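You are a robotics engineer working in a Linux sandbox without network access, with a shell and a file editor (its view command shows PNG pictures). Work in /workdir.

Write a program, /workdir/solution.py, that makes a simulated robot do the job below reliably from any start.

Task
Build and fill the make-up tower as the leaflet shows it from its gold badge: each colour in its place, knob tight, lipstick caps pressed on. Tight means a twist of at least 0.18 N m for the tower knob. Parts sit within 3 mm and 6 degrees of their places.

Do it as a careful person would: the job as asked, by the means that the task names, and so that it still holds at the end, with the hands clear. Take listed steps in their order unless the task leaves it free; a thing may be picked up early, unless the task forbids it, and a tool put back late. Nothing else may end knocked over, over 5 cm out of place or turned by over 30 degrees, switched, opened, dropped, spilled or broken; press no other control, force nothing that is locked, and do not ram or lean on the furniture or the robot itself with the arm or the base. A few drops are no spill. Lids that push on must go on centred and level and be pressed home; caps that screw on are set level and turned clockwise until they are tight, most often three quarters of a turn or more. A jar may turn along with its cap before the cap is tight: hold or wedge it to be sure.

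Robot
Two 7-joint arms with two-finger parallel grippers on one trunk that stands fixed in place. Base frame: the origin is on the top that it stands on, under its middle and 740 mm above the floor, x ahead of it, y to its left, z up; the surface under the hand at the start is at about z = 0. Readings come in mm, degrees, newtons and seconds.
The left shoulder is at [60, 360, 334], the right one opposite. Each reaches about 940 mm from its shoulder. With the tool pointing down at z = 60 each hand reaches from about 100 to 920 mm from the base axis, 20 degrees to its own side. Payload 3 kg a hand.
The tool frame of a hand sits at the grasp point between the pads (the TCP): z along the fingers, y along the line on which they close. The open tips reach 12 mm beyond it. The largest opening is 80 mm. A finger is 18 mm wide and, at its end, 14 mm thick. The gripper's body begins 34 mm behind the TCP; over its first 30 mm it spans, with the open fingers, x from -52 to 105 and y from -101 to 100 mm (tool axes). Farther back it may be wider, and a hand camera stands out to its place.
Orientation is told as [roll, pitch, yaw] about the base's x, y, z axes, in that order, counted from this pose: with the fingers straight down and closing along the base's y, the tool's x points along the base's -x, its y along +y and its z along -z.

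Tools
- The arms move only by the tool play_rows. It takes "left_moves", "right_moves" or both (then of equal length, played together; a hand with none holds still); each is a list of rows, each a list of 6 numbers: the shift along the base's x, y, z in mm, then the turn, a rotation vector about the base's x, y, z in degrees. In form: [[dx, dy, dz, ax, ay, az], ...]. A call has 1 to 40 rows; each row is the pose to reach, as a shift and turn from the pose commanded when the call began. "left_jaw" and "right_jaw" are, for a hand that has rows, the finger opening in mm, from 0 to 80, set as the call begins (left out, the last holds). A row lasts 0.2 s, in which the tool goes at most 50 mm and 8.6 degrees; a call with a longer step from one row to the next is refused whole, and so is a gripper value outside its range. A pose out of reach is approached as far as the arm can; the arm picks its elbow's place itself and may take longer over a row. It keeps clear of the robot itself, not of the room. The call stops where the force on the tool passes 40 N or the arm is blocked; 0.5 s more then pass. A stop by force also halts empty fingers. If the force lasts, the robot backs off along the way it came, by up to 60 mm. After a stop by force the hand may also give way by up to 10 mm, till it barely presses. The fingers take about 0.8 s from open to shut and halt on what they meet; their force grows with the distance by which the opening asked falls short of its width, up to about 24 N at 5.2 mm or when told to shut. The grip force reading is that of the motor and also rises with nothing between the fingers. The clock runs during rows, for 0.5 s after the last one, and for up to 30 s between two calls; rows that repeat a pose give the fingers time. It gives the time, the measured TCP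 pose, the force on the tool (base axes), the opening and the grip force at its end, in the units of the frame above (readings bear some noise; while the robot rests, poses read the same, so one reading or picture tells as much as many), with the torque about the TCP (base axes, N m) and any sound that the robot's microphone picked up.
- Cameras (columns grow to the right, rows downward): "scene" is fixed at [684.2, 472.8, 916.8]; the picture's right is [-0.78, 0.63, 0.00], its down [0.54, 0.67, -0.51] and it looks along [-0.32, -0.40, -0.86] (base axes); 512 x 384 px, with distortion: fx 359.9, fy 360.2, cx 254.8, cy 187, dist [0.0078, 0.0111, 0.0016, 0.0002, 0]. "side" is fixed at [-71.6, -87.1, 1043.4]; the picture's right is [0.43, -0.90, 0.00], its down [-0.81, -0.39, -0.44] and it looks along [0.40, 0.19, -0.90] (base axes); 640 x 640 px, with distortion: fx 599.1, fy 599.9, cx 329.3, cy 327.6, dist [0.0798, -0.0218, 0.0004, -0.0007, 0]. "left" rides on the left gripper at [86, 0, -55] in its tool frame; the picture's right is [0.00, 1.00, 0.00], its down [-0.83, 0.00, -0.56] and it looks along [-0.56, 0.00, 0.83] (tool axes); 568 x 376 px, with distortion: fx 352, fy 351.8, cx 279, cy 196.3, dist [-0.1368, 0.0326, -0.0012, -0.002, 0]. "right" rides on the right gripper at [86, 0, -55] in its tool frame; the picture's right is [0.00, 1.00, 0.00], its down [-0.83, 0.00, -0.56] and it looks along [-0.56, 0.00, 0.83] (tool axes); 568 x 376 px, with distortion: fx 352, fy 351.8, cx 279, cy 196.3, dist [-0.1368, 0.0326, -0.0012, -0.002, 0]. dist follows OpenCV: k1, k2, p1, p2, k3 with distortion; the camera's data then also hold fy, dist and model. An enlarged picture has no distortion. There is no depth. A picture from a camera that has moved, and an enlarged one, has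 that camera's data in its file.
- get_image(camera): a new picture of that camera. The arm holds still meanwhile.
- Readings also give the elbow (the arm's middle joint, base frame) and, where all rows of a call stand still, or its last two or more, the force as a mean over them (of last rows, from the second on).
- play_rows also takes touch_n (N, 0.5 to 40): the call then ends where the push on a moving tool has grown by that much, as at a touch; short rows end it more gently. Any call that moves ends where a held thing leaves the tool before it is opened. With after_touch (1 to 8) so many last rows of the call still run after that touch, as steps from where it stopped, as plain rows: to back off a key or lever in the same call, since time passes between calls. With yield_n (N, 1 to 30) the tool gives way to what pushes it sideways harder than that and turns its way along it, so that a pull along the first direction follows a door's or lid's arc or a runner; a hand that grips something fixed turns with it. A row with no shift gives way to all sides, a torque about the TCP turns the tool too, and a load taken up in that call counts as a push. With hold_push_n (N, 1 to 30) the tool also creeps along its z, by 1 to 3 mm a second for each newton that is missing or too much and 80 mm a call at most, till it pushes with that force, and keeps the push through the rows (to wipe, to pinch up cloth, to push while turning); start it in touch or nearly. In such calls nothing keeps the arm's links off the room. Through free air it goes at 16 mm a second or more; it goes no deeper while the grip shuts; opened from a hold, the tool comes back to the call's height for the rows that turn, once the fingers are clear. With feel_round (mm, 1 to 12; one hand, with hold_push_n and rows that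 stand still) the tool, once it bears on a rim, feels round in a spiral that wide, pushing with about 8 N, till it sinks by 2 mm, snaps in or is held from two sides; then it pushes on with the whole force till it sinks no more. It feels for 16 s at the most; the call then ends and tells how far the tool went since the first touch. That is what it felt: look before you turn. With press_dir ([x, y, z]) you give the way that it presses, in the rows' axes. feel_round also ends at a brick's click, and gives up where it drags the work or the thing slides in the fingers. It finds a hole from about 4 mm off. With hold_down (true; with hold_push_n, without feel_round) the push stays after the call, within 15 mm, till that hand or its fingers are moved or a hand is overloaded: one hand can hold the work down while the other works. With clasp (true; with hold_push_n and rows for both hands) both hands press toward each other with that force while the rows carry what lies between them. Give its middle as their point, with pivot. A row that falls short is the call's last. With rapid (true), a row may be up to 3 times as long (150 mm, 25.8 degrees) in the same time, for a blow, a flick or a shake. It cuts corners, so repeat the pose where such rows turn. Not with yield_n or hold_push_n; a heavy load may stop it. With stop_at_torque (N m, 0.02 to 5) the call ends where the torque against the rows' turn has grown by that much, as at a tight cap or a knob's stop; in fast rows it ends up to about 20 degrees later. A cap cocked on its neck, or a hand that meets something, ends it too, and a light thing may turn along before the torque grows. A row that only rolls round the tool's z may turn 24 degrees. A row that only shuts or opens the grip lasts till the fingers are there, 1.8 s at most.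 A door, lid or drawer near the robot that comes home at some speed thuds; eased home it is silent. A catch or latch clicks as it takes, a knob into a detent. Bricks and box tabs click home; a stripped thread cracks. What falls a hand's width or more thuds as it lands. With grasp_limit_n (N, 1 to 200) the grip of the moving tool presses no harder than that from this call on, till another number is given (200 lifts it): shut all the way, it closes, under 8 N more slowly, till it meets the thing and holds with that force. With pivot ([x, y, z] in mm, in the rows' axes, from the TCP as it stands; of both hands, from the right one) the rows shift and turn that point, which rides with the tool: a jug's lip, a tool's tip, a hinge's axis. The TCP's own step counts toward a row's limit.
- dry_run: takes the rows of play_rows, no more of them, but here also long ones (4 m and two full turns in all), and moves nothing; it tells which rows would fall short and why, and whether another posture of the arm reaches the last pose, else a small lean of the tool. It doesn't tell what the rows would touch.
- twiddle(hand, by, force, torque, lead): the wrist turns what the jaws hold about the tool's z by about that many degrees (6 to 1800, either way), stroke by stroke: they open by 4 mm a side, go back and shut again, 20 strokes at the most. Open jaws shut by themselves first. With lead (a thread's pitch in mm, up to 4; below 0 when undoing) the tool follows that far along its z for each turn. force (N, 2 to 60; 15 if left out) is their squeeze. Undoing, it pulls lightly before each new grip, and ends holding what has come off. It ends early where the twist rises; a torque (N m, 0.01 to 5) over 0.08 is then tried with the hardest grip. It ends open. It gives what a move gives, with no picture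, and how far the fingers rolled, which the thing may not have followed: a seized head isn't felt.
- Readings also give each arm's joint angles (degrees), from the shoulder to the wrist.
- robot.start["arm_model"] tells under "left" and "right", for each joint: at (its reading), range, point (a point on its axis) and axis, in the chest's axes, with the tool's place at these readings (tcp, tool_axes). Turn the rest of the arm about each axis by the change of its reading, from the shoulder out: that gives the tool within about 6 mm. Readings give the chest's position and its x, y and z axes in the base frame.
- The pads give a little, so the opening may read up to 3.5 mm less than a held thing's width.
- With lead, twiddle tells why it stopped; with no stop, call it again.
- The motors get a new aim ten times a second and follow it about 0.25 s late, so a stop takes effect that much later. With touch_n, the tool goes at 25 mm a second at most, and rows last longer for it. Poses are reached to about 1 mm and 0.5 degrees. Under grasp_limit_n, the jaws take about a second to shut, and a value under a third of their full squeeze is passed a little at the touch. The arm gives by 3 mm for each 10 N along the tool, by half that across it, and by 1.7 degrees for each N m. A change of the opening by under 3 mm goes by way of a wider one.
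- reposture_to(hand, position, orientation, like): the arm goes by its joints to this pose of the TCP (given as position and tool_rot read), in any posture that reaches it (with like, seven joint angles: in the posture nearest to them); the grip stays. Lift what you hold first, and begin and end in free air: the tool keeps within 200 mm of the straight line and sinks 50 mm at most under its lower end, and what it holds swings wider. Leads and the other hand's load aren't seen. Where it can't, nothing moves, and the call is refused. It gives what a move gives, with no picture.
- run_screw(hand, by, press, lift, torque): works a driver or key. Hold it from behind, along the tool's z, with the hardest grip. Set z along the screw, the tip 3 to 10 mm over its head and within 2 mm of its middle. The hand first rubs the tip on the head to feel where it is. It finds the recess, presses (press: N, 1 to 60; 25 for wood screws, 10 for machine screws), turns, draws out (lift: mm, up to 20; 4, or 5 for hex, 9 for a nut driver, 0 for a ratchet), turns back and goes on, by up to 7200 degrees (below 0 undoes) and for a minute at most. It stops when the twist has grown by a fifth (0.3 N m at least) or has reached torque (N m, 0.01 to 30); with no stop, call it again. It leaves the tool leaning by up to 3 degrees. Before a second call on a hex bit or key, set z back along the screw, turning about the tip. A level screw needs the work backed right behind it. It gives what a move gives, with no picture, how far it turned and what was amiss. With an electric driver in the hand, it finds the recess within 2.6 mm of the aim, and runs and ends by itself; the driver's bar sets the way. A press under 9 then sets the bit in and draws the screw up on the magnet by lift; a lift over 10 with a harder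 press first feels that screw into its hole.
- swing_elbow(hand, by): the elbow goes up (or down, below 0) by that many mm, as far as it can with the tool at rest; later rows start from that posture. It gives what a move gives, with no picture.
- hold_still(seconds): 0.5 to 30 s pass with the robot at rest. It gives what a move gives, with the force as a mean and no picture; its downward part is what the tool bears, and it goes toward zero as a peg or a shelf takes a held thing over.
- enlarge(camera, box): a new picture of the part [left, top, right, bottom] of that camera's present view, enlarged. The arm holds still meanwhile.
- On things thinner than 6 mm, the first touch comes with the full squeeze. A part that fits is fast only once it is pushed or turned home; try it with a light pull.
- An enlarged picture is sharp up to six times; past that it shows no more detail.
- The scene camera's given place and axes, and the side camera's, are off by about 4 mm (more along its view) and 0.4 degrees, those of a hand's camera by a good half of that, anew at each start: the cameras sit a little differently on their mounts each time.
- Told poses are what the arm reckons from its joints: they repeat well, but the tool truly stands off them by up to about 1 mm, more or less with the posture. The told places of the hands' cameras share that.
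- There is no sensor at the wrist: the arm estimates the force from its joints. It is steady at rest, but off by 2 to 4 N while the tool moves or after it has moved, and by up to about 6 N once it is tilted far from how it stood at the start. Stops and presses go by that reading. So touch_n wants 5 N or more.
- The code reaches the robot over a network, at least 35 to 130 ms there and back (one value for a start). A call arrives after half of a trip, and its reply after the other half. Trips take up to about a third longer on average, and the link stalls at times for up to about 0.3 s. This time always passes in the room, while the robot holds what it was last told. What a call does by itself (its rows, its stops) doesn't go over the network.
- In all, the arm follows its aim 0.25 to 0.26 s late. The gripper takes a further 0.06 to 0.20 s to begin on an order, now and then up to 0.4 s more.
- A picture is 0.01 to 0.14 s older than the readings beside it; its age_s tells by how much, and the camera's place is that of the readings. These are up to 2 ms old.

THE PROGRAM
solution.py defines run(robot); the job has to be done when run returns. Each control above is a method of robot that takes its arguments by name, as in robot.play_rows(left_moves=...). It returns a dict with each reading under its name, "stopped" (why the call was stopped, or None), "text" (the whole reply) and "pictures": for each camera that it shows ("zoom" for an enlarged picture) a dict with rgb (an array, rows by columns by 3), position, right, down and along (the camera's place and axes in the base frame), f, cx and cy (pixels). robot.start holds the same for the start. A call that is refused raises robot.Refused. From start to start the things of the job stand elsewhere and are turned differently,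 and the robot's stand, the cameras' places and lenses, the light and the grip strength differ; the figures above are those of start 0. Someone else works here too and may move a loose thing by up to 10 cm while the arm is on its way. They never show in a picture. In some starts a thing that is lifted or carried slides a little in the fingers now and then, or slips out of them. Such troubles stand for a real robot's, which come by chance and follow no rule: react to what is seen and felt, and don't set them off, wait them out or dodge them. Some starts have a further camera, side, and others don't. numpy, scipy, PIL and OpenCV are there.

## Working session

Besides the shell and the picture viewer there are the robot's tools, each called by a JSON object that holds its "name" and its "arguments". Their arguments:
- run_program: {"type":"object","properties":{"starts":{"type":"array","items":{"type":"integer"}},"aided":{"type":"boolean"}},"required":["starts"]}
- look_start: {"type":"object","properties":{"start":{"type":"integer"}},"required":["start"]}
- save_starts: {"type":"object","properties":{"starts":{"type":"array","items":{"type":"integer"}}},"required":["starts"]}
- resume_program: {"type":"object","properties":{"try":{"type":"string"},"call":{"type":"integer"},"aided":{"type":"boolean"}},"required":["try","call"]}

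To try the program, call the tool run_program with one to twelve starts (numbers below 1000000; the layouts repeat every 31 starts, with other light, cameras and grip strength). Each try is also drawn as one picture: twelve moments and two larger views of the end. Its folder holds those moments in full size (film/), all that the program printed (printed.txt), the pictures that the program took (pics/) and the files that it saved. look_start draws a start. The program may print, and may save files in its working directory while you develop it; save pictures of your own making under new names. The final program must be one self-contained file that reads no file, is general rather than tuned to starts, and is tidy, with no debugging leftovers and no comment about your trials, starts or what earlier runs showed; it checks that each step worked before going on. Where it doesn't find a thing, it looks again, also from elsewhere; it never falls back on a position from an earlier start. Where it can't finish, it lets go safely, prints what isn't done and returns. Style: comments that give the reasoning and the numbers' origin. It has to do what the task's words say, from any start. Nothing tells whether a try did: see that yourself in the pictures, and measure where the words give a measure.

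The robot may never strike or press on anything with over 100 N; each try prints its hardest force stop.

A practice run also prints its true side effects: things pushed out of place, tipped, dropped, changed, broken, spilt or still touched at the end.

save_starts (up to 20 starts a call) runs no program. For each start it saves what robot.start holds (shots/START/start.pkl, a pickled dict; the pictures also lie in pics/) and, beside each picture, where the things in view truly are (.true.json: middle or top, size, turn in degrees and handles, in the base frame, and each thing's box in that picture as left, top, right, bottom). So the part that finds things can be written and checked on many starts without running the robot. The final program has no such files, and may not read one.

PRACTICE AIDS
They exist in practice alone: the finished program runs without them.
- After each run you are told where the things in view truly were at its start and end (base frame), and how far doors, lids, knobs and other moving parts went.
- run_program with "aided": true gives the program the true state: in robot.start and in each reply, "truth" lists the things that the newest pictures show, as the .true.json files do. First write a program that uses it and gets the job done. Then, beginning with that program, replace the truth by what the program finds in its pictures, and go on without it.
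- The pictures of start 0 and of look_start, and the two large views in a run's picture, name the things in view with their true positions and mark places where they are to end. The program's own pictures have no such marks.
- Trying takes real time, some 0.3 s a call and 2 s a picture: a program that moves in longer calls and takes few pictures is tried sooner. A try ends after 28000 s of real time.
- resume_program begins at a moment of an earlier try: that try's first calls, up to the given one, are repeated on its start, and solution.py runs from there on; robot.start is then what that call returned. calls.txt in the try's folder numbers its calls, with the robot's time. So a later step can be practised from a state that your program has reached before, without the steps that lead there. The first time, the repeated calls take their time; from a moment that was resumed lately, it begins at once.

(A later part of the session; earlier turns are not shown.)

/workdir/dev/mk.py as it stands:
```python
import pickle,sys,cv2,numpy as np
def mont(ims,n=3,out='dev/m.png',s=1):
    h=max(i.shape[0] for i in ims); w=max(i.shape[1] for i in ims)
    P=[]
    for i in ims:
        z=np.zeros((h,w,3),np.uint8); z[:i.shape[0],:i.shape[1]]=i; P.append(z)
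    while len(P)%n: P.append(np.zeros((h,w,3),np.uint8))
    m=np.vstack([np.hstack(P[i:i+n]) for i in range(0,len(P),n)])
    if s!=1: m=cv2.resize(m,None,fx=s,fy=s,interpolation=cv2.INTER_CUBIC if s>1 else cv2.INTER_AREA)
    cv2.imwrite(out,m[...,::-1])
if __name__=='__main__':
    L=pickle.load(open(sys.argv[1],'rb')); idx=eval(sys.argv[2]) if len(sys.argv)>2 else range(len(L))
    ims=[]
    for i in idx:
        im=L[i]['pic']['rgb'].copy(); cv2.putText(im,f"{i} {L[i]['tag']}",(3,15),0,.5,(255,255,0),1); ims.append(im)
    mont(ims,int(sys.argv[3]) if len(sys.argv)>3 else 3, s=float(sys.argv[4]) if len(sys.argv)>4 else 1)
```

View /workdir/dev/m.png

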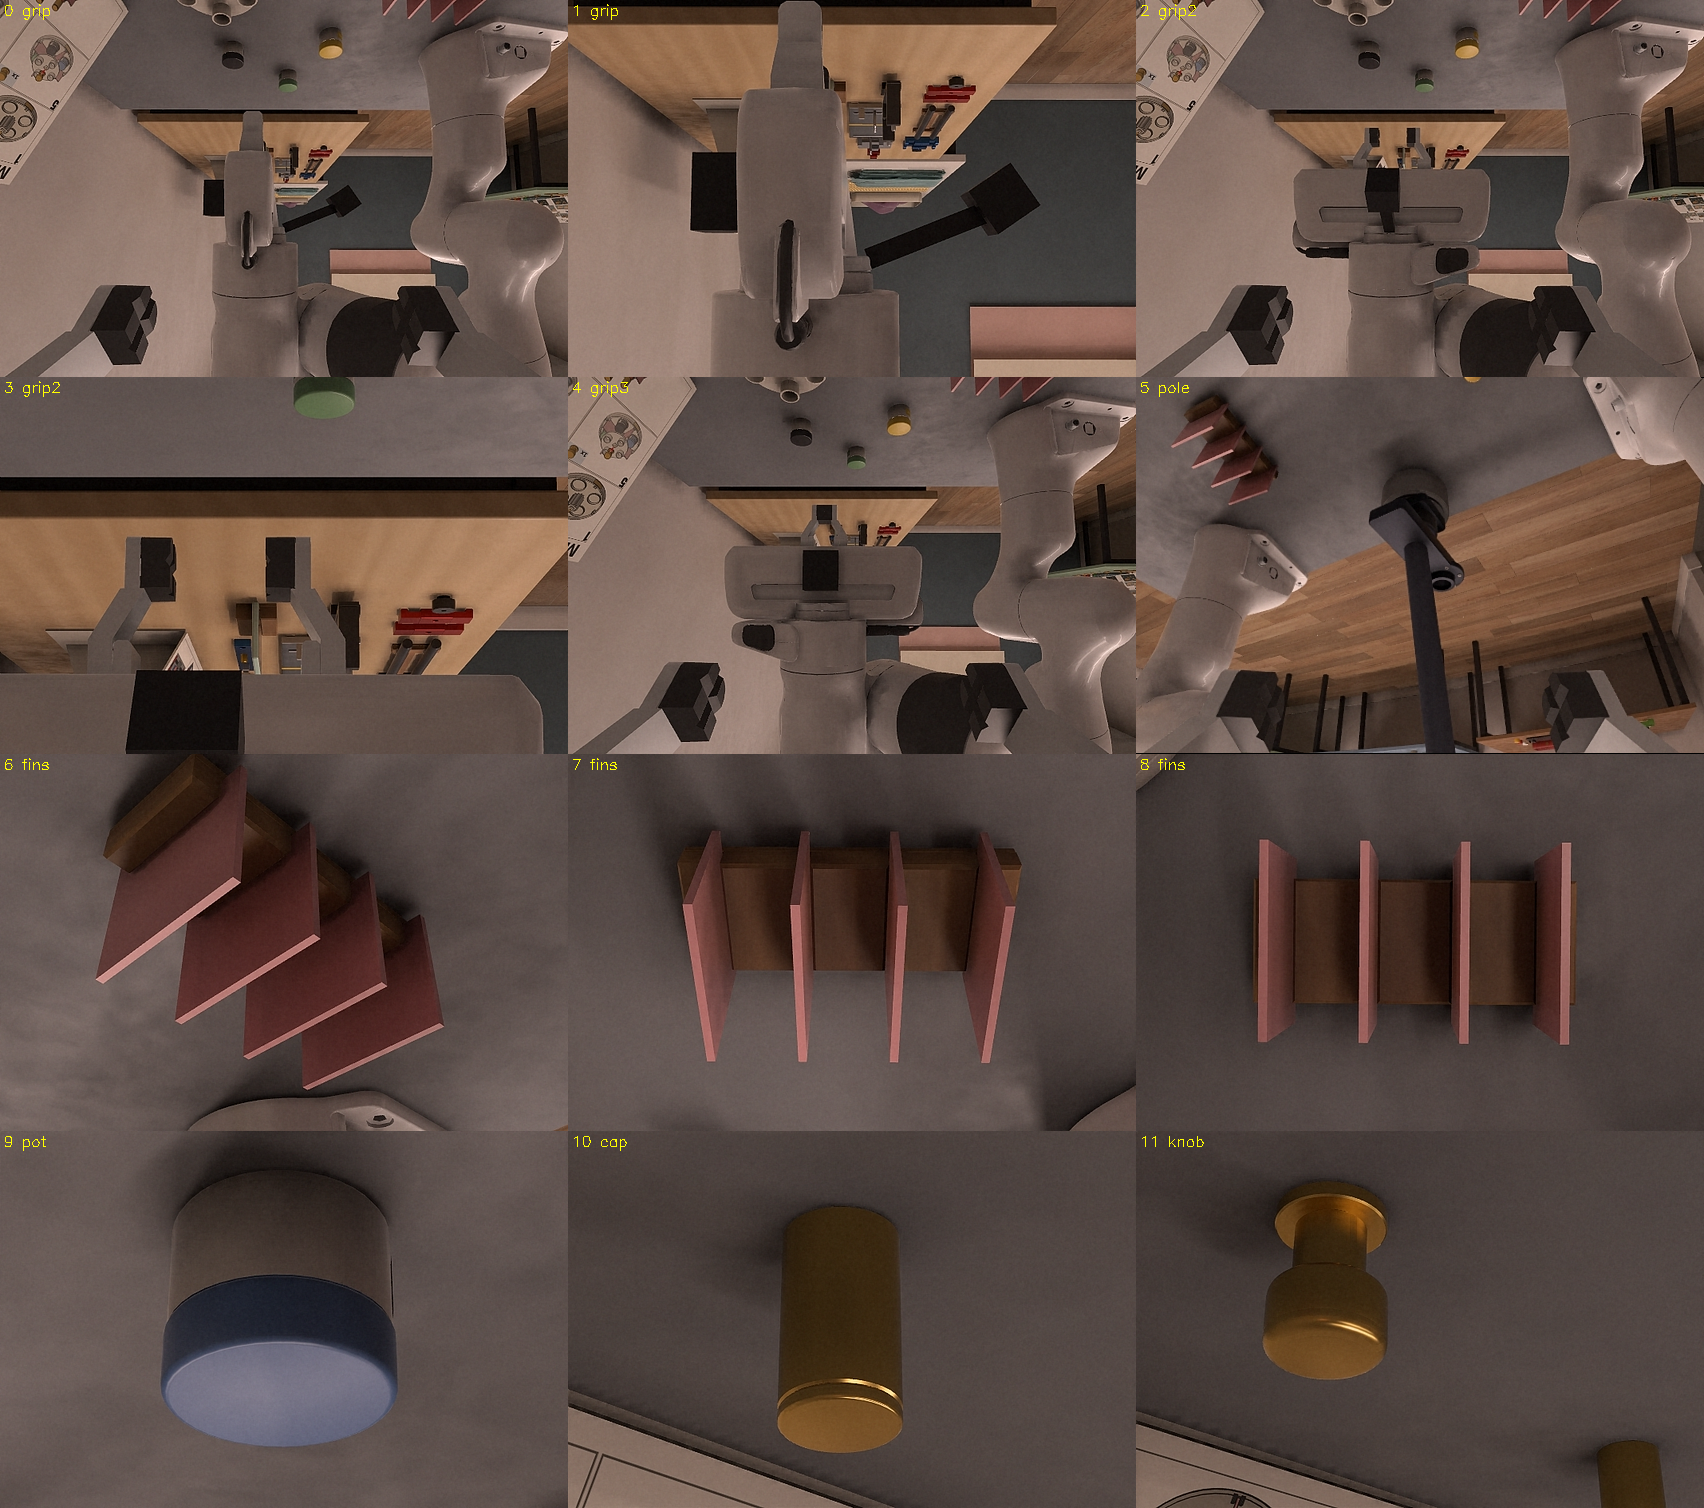

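```bash
cd /workdir; cat > dev/meas.py <<'E'
import sys; sys.path.insert(0,'/workdir/dev')
import pickle,numpy as np,cv2
from scipy.spatial.transform import Rotation as Rot
from scipy.ndimage import map_coordinates
from scipy.optimize import least_squares
from mk import mont
def proj(p,P,cal):
    A=np.array([p['right'],p['down'],p['along']]).T
    c=p['position']+A@cal[:3]; A=A@Rot.from_rotvec(cal[3:],degrees=True).as_matrix()
    q=(P-c)@A
    return np.stack([q[...,0]/q[...,2]*p['f']+p['cx'],q[...,1]/q[...,2]*p['f']+p['cy']],-1)
def circ(cx,cy,r,z,n=60):
    a=np.linspace(0,2*np.pi,n,endpoint=False)
    return np.c_[cx+r*np.cos(a),cy+r*np.sin(a),np.full(n,z)],np.c_[-np.sin(a),np.cos(a),0*a]
def line(a,b,n=10):
    a=np.array(a,float);b=np.array(b,float);t=np.linspace(.15,.85,n)[:,None]
    return a+(b-a)*t,np.tile((b-a)/np.linalg.norm(b-a),(n,1))
def rz(P,a):
    c,s=np.cos(np.radians(a)),np.sin(np.radians(a)); return P@np.array([[c,s,0],[-s,c,0],[0,0,1]])
def four(E): return [(rz(P,a),rz(T,a)) for a in (0,90,180,270) for P,T in E]
def draw(p,P,cal,s=3):
    im=cv2.resize(p['rgb'],None,fx=s,fy=s,interpolation=cv2.INTER_CUBIC)
    for u,v in (proj(p,P,cal)+.5)*s-.5:
        if 0<u<im.shape[1]-1 and 0<v<im.shape[0]-1: cv2.circle(im,(int(round(u)),int(round(v))),1,(0,255,0),-1)
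    return im
def offs(p,P,T,cal,reach):
    uv=proj(p,P,cal); t=proj(p,P+T*.1,cal)-uv; t/=np.linalg.norm(t,axis=1)[:,None]+1e-9; n=np.c_[-t[:,1],t[:,0]]
    g=cv2.GaussianBlur(np.sqrt(p['rgb'].astype(np.float32)),(0,0),.6)
    k=np.arange(-reach-.5,reach+.6,.25); a=np.arange(-2,3)
    S=uv[:,None,None]+k[None,:,None,None]*n[:,None,None]+a[None,None,:,None]*t[:,None,None]
    V=np.stack([map_coordinates(g[...,c],[S[...,1],S[...,0]],order=1,cval=np.nan).mean(2) for c in range(3)],-1)
    G=np.linalg.norm(V[:,4:]-V[:,:-4],axis=-1); ok=np.isfinite(G).all(1); G=np.nan_to_num(G); i=G.argmax(1)
    w=np.clip(G.max(1)/1.0,0,1)*ok*(i>0)*(i<G.shape[1]-1)*(G.max(1)>.25)
    return uv+n*k[2:-2][i][:,None],n,w
def fit(pics,model,g,free,cal,freecal=True,reaches=(3,2,1.5,1.5)):
    for reach in reaches:
        O=[offs(p,*model(g,p),cal,reach) for p in pics]
        def res(x):
            gg=dict(g); gg.update(zip(free,x)); c=x[len(free):] if freecal else cal
            return np.concatenate([((proj(p,model(gg,p)[0],c)-o[0])*o[1]).sum(1)*o[2] for p,o in zip(pics,O)]+([c*[.1,.1,.1,1,1,1]] if freecal else []))
        r=least_squares(res,[g[k] for k in free]+(list(cal) if freecal else []),loss='cauchy',f_scale=.4)
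        g.update(zip(free,r.x))
        if freecal: cal=r.x[len(free):]
    print({k:round(float(v),2) for k,v in g.items()},np.round(cal,2),'med',np.median(np.abs(r.fun[r.fun!=0])))
    return g,cal
def base(g,p=None):
    E=[circ(0,0,g['Ro'],g['zr'],120),circ(0,0,g['Ri'],g['zr'],120)]
    d=g['rr']/2**.5
    E+=four([circ(d,d,g['ro'],g['zg'],40),circ(d,d,g['ri'],g['zg'],40),line([g['p'],-10,g['zp']],[g['p'],10,g['zp']]),line([g['k'],-6,g['zk']],[g['k'],6,g['zk']])])
    P=np.vstack([e[0] for e in E]);T=np.vstack([e[1] for e in E])
    return rz(P,g['a'])+[g['x'],g['y'],0],rz(T,g['a'])
if __name__=='__main__':
    L=pickle.load(open('runs/004_start1/log.pkl','rb')); pics=[l['pic'] for l in L[:9]]
    g=dict(x=350,y=0,a=0,Ro=85,Ri=82,zr=18,rr=52,ro=22.5,ri=20.5,zg=13,p=13,zp=70,k=7,zk=75)
    cal=np.zeros(6)
    g,cal=fit(pics[:5],base,g,['x','y'],cal,reaches=(8,6,4))
    g,cal=fit(pics[:7],base,g,list(g),cal)
    pickle.dump((g,cal),open('dev/g1.pkl','wb'))
    mont([draw(pics[i],base(g)[0],cal,2)[:,200:950] for i in (0,4,5,6)],2)
E
python3 dev/meas.py
```

```text
{'x': 351.16, 'y': -1.02, 'a': 0.0, 'Ro': 85.0, 'Ri': 82.0, 'zr': 18.0, 'rr': 52.0, 'ro': 22.5, 'ri': 20.5, 'zg': 13.0, 'p': 13.0, 'zp': 70.0, 'k': 7.0, 'zk': 75.0} [ 1.3   6.42 10.16  1.58 -0.23 -0.07] med 1.4645695479593013
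{'x': 350.52, 'y': -0.43, 'a': -0.74, 'Ro': 89.03, 'Ri': 84.95, 'zr': 23.21, 'rr': 54.68, 'ro': 22.84, 'ri': 22.83, 'zg': 16.53, 'p': 13.82, 'zp': 72.35, 'k': 7.54, 'zk': 77.39} [ 2.46 -0.05 -5.76 -0.04 -0.36  0.32] med 0.2703653290474216
```

View /workdir/dev/m.png

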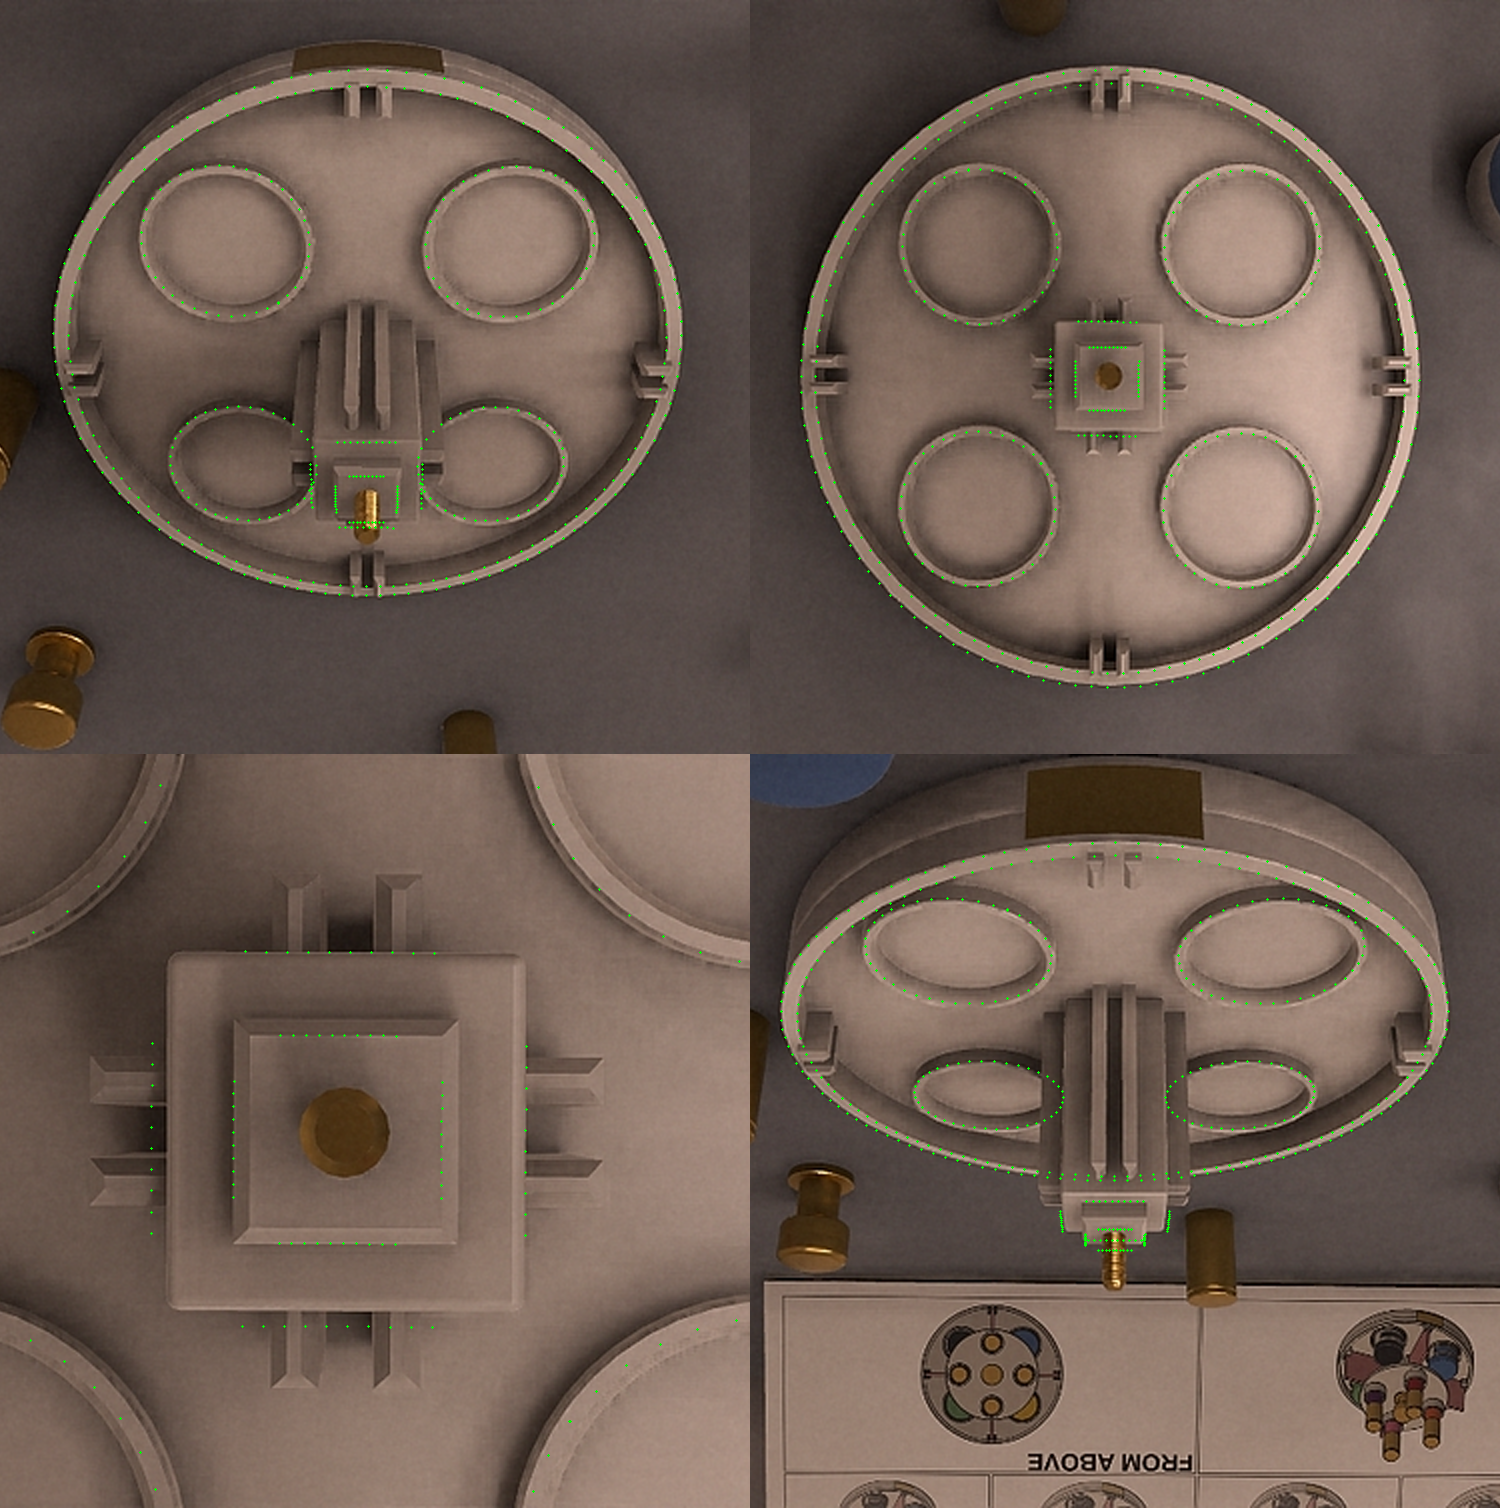

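```bash
cd /workdir; cat > dev/m2.py <<'E'
from meas import *
L=pickle.load(open('runs/004_start1/log.pkl','rb')); pics=[l['pic'] for l in L]
for p in pics[:9]: print(p['f'],p['cx'],p['cy'],p['position'])
ims=[]
def grid(p,box,s):
    im=cv2.resize(p['rgb'][box[1]:box[3],box[0]:box[2]],None,fx=s,fy=s,interpolation=cv2.INTER_CUBIC)
    im=np.clip(im*1.3,0,255).astype(np.uint8)
    for u in range(box[0]//10*10,box[2],10):
        X=int((u-box[0]+.5)*s); cv2.line(im,(X,0),(X,8),(255,255,0),1)
        if u%20==0: cv2.putText(im,str(u),(X-12,20),0,.4,(255,255,0),1)
    for v in range(box[1]//10*10,box[3],10):
        Y=int((v-box[1]+.5)*s); cv2.line(im,(0,Y),(8,Y),(255,255,0),1); cv2.putText(im,str(v),(10,Y+4),0,.4,(255,255,0),1)
    return im
if __name__=='__main__':
  mont([grid(pics[6],(100,0,460,280),4)],1)
  mont([grid(pics[7],(180,0,380,376),4),grid(pics[0],(200,10,400,310),4)],2,'dev/m2.png')
E
cd dev; ln -sfn ../runs runs; ln -sfn . dev; python3 m2.py
```

```text
534.1 282.7 188.2 [ 1.809e+02 -1.000e-01  2.724e+02]
534.1 282.7 188.2 [ 230.5 -120.1  272.9]
534.1 282.7 188.2 [ 349.8 -168.5  272.9]
534.1 282.7 188.2 [ 469.3 -119.3  272.8]
534.1 282.7 188.2 [349.4  -0.8 325.3]
1750.7 283.7 189.6 [349.5  -0.8 325.2]
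571.1 282.9 188.2 [ 80.   -0.  175.2]
1219.2 283.4 189.0 [ 79.9  -0.  175.3]
2098.5 283.6 406.2 [ 79.9  -0.  175.3]
```

View /workdir/dev/m.png

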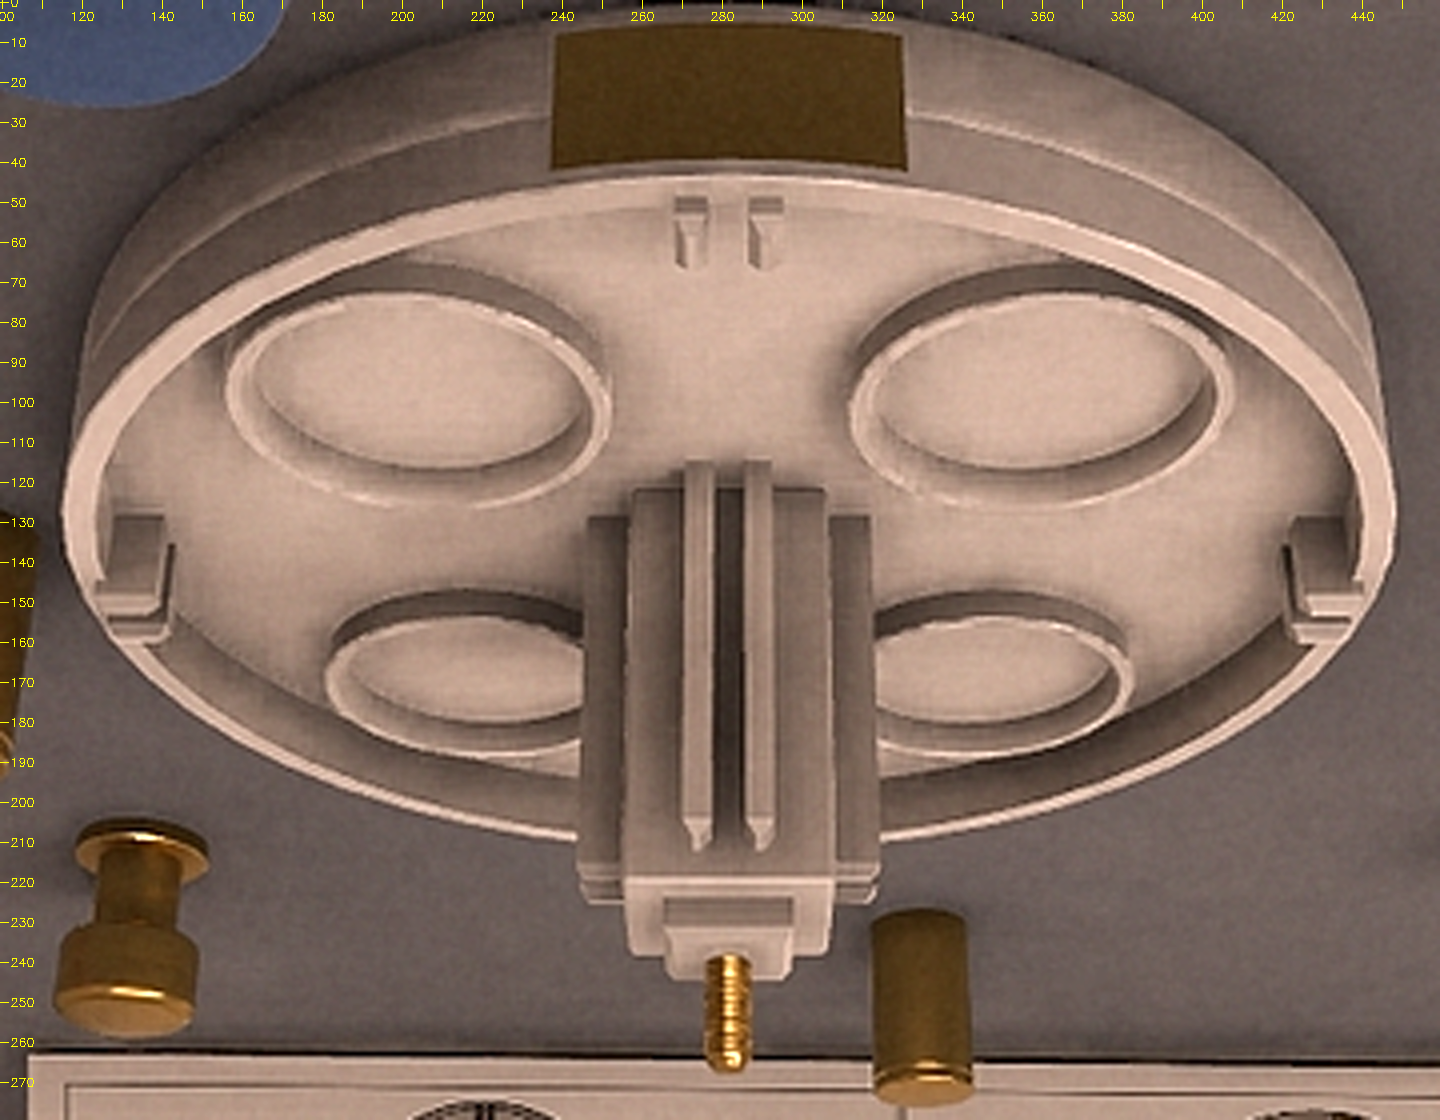

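```bash
cd /workdir/dev; cat > m3.py <<'E'
from meas import *
import meas
L=pickle.load(open('runs/004_start1/log.pkl','rb')); pics=[l['pic'] for l in L]
# polarity-aware: T is oriented so that the bright face lies on its left seen from above
def offs2(p,P,T,cal,reach):
    uv=proj(p,P,cal); t=proj(p,P+T*.1,cal)-uv; t/=np.linalg.norm(t,axis=1)[:,None]+1e-9; n=np.c_[t[:,1],-t[:,0]]
    g=cv2.GaussianBlur(np.sqrt(p['rgb'].astype(np.float32)).mean(2),(0,0),.5)
    k=np.arange(-reach-.5,reach+.6,.125); a=np.arange(-2,3)
    S=uv[:,None,None]+k[None,:,None,None]*n[:,None,None]+a[None,None,:,None]*t[:,None,None]
    V=map_coordinates(g,[S[...,1],S[...,0]],order=1,cval=np.nan).mean(2)
    G=V[:,8:]-V[:,:-8]; ok=np.isfinite(G).all(1); G=np.nan_to_num(G); i=G.argmax(1)
    w=np.clip(G.max(1)/.6,0,1)*ok*(i>0)*(i<G.shape[1]-1)*(G.max(1)>.12)
    return uv+n*k[4:-4][i][:,None],n,w
meas.offs=offs2
def neg(e): return e[0],-e[1]
def base(g,p=None):
    E=[circ(0,0,g['Ro'],g['zr'],120),neg(circ(0,0,g['Ri'],g['zr'],120))]
    d=g['rr']/2**.5
    E+=four([circ(d,d,g['ro'],g['zg'],40),line([g['p'],-10,g['zp']],[g['p'],10,g['zp']]),line([g['k'],-6,g['zk']],[g['k'],6,g['zk']])])
    P=np.vstack([e[0] for e in E]);T=np.vstack([e[1] for e in E])
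    return rz(P,g['a'])+[g['x'],g['y'],0],rz(T,g['a'])
def back(p,u,v,cal,x=None,z=None,y=None):
    A=np.array([p['right'],p['down'],p['along']]).T
    c=p['position']+A@cal[:3]; A=A@Rot.from_rotvec(cal[3:],degrees=True).as_matrix()
    d=A@[(u-p['cx'])/p['f'],(v-p['cy'])/p['f'],1]
    i,val=(0,x) if x is not None else (2,z) if z is not None else (1,y)
    return np.round(c+d*(val-c[i])/d[i],2)
if __name__=='__main__':
    g=dict(x=350,y=0,a=0,Ro=87,Ri=82.5,zr=22,rr=53,ro=23,zg=16,p=13,zp=70,k=8,zk=74)
    cal=np.zeros(6)
    g,cal=fit(pics[:5],base,g,['x','y'],cal,reaches=(6,4))
    g,cal=fit(pics[:8],base,g,list(g),cal,reaches=(4,3,2,2))
    pickle.dump((g,cal),open('dev/g1.pkl','wb'))
    mont([draw(pics[i],base(g)[0],cal,2)[:,200:950] for i in (0,4,5,6)],2)
    for n,v,x in [('rimtop',43.3,-87),('bottom',2.5,-87),('badge lo',5,-87),('badge hi',39.5,-87),('rib foot',114.7,-19),('post foot',121.7,-13),('post top',218.7,-13),('peg foot',223.7,-8),('peg top',231,-8),('stud',267,2),('rib ch',203.5,-19),('ribtop',211,-18),('clip',49,-83),('clip',56,-82),('cliptop',66,-77)]:
        print(n,back(pics[6],281.7,v,cal,x=g['x']+x))
    print(back(pics[6],237.5,20,cal,x=g['x']-85),back(pics[6],326,20,cal,x=g['x']-85))
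E
python3 m3.py
```

```text
{'x': 350.6, 'y': -0.49, 'a': 0.0, 'Ro': 87.0, 'Ri': 82.5, 'zr': 22.0, 'rr': 53.0, 'ro': 23.0, 'zg': 16.0, 'p': 13.0, 'zp': 70.0, 'k': 8.0, 'zk': 74.0} [ 0.26  1.02  2.83  0.31  0.02 -0.27] med 0.6455429516770903
{'x': 350.42, 'y': -0.38, 'a': -0.18, 'Ro': 85.77, 'Ri': 81.85, 'zr': 24.77, 'rr': 52.45, 'ro': 22.72, 'zg': 19.68, 'p': 12.82, 'zp': 70.14, 'k': 7.93, 'zk': 74.05} [ 0.23  0.12  4.41 -0.15  0.04 -0.06] med 0.2485011132580802
rimtop [263.42  -0.5   25.3 ]
bottom [263.42  -0.54   4.25]
badge lo [263.42  -0.54   5.59]
badge hi [263.42  -0.5   23.41]
rib foot [331.42  -0.67  14.95]
post foot [337.42  -0.69  15.39]
post top [337.42  -0.57  69.75]
peg foot [342.42  -0.59  70.32]
peg top [342.42  -0.58  74.11]
stud [352.42  -0.57  89.04]
rib ch [331.42  -0.57  64.44]
ribtop [332.42  -0.57  67.87]
clip [267.42  -0.51  24.88]
clip [268.42  -0.5   27.58]
cliptop [273.42  -0.51  28.69]
[265.42 -18.57  11.71] [265.42  17.55  11.69]
```

View /workdir/dev/m.png

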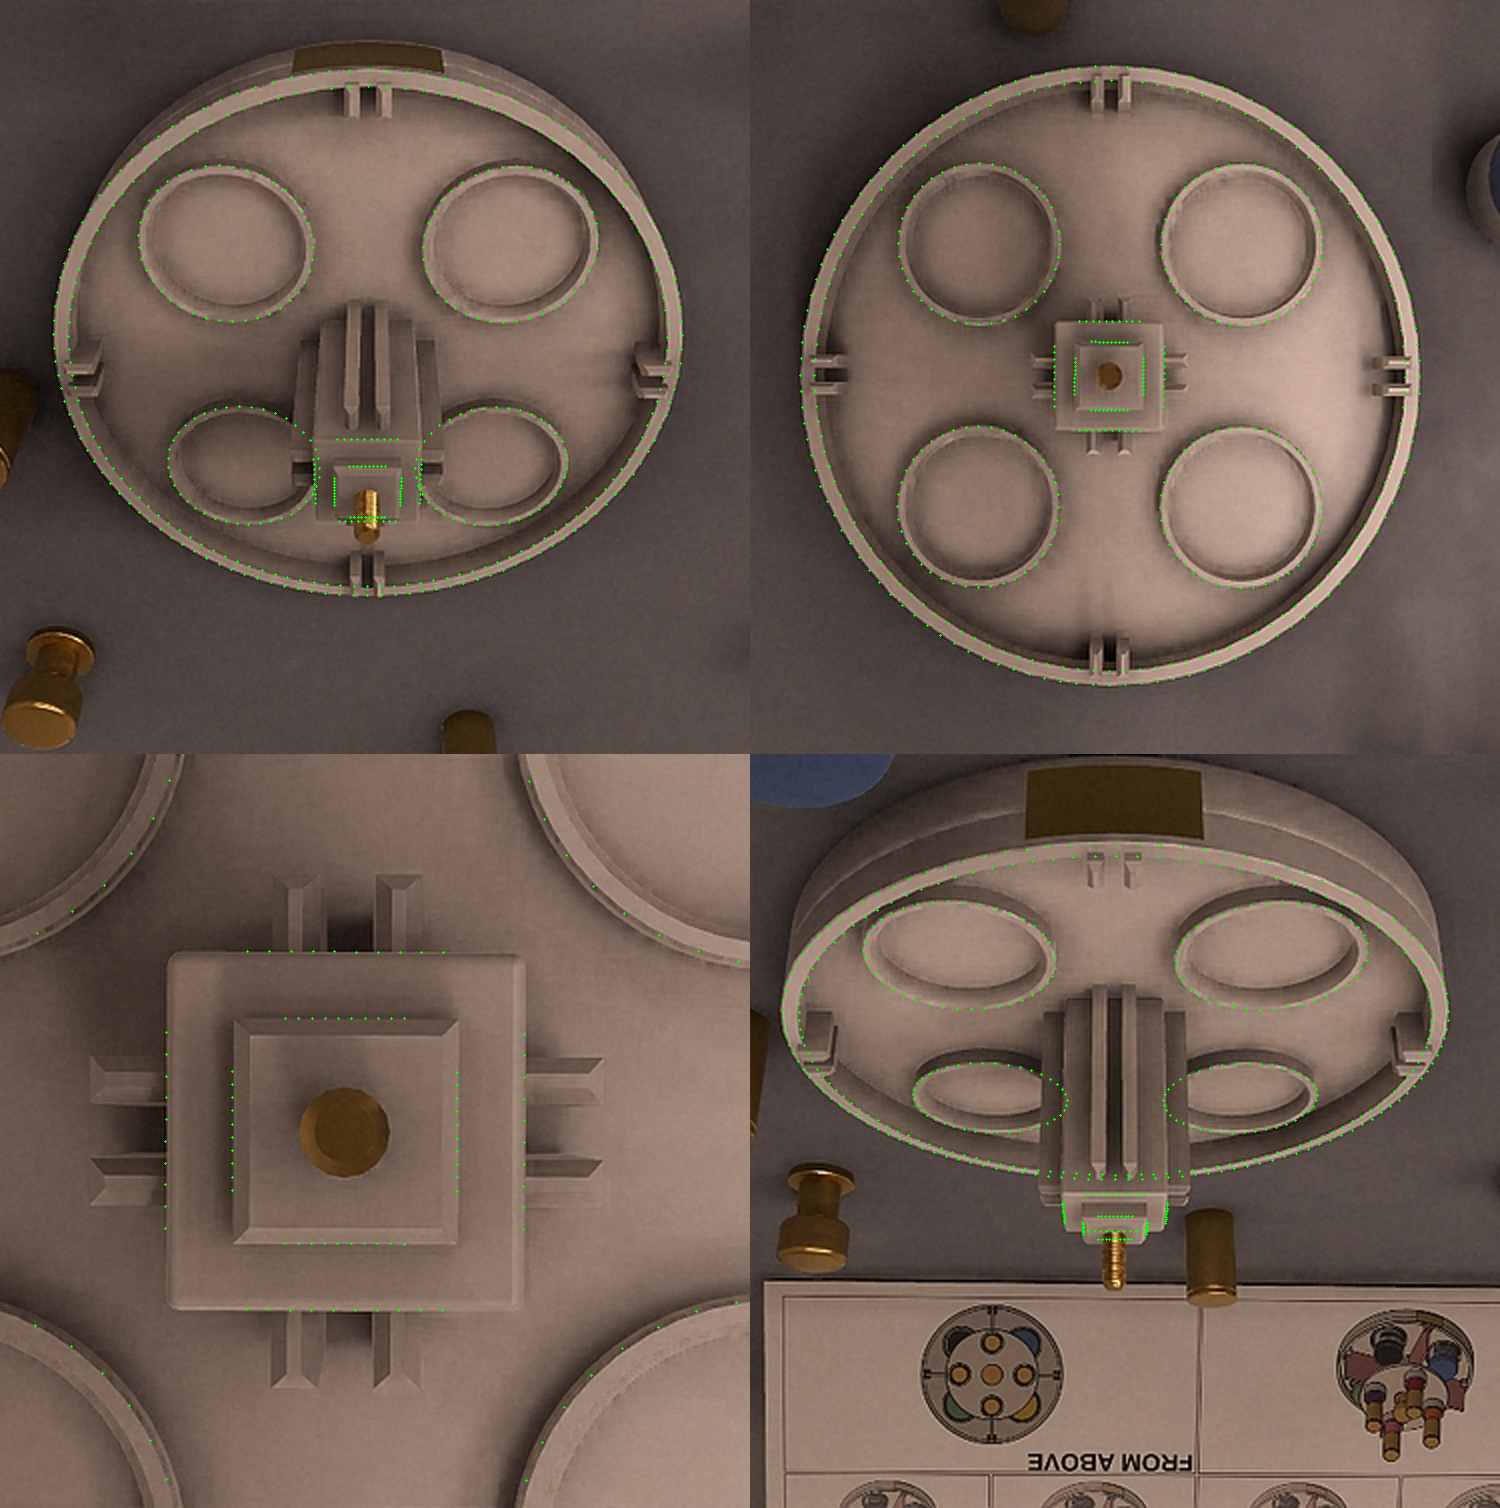

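```bash
cd /workdir/dev; cat > m4.py <<'E'
from m3 import *
g,cal=pickle.load(open('dev/g1.pkl','rb'))
for k in ('Ro','Ri','rr','ro','p','k'): g[k]*=87/85.77
cal[2]=0
g,cal=fit(pics[:8],base,g,[k for k in g if k!='Ro'],cal,reaches=(3,2,2))
pickle.dump((g,cal),open('dev/g2.pkl','wb'))
for n,v,x in [('rimtop',43.3,-87),('bottom',2.5,-87),('badge lo',5,-87),('badge hi',39.5,-87),('rib foot',114.7,-19),('post foot',121.7,-13),('post top',218.7,-13),('peg foot',223.7,-8),('peg top',231,-8),('stud',267,2),('rib ch',203.5,-19),('ribtop',211,-18),('clip',49,-83),('clip',56,-82),('cliptop',66,-77)]:
    print(n,back(pics[6],281.7,v,cal,x=g['x']+x))
def tray(g,p=None):
    E=[circ(0,0,g['R'],g['zd'],90)]+four([circ(g['rs'],0,g['ro'],g['zs'],40),neg(line([g['h'],-6,g['zd']],[g['h'],6,g['zd']]))])
    P=np.vstack([e[0] for e in E]);T=np.vstack([e[1] for e in E])
    return rz(P,g['a'])+[g['x'],g['y'],0],rz(T,g['a'])
t=dict(x=478,y=206,a=-1,R=56.5,zd=5,rs=40,ro=14,zs=22,h=8.5)
t,c2=fit(pics[12:15],tray,t,['x','y','a'],np.zeros(6),reaches=(8,6,4))
t,c2=fit(pics[12:15],tray,t,[k for k in t if k not in('R','zs')],c2,reaches=(6,4,3,2))
from m2 import grid
L5=pickle.load(open('runs/005_start1/log.pkl','rb'))
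mont([draw(pics[i],tray(t)[0],c2,2)[:,200:950] for i in (13,14)]+[grid(pics[9],(180,0,430,376),2),grid(L5[11]['pic'],(100,0,350,376),2)],2)
E
python3 m4.py | tail -18
```

```text
peg top [342.41  -0.55  74.42]
stud [352.41  -0.53  89.61]
rib ch [331.41  -0.55  64.54]
ribtop [332.41  -0.55  68.03]
clip [267.41  -0.53  23.62]
clip [268.41  -0.52  26.39]
cliptop [273.41  -0.53  27.6 ]
{'x': 479.26, 'y': 205.14, 'a': -0.81, 'R': 56.5, 'zd': 5.0, 'rs': 40.0, 'ro': 14.0, 'zs': 22.0, 'h': 8.5} [ 0.31 -0.    4.29 -0.06  0.17 -0.2 ] med 0.5472883985303472
{'x': 479.35, 'y': 205.02, 'a': -1.16, 'R': 56.5, 'zd': 6.02, 'rs': 39.74, 'ro': 13.86, 'zs': 22.0, 'h': 8.32} [ 1.51  0.79  5.47  0.09 -0.12  0.06] med 0.24820281439302389
534.1 282.7 188.2 [ 1.809e+02 -1.000e-01  2.724e+02]
534.1 282.7 188.2 [ 230.5 -120.1  272.9]
534.1 282.7 188.2 [ 349.8 -168.5  272.9]
534.1 282.7 188.2 [ 469.3 -119.3  272.8]
534.1 282.7 188.2 [349.4  -0.8 325.3]
1750.7 283.7 189.6 [349.5  -0.8 325.2]
571.1 282.9 188.2 [ 80.   -0.  175.2]
1219.2 283.4 189.0 [ 79.9  -0.  175.3]
2098.5 283.6 406.2 [ 79.9  -0.  175.3]
```

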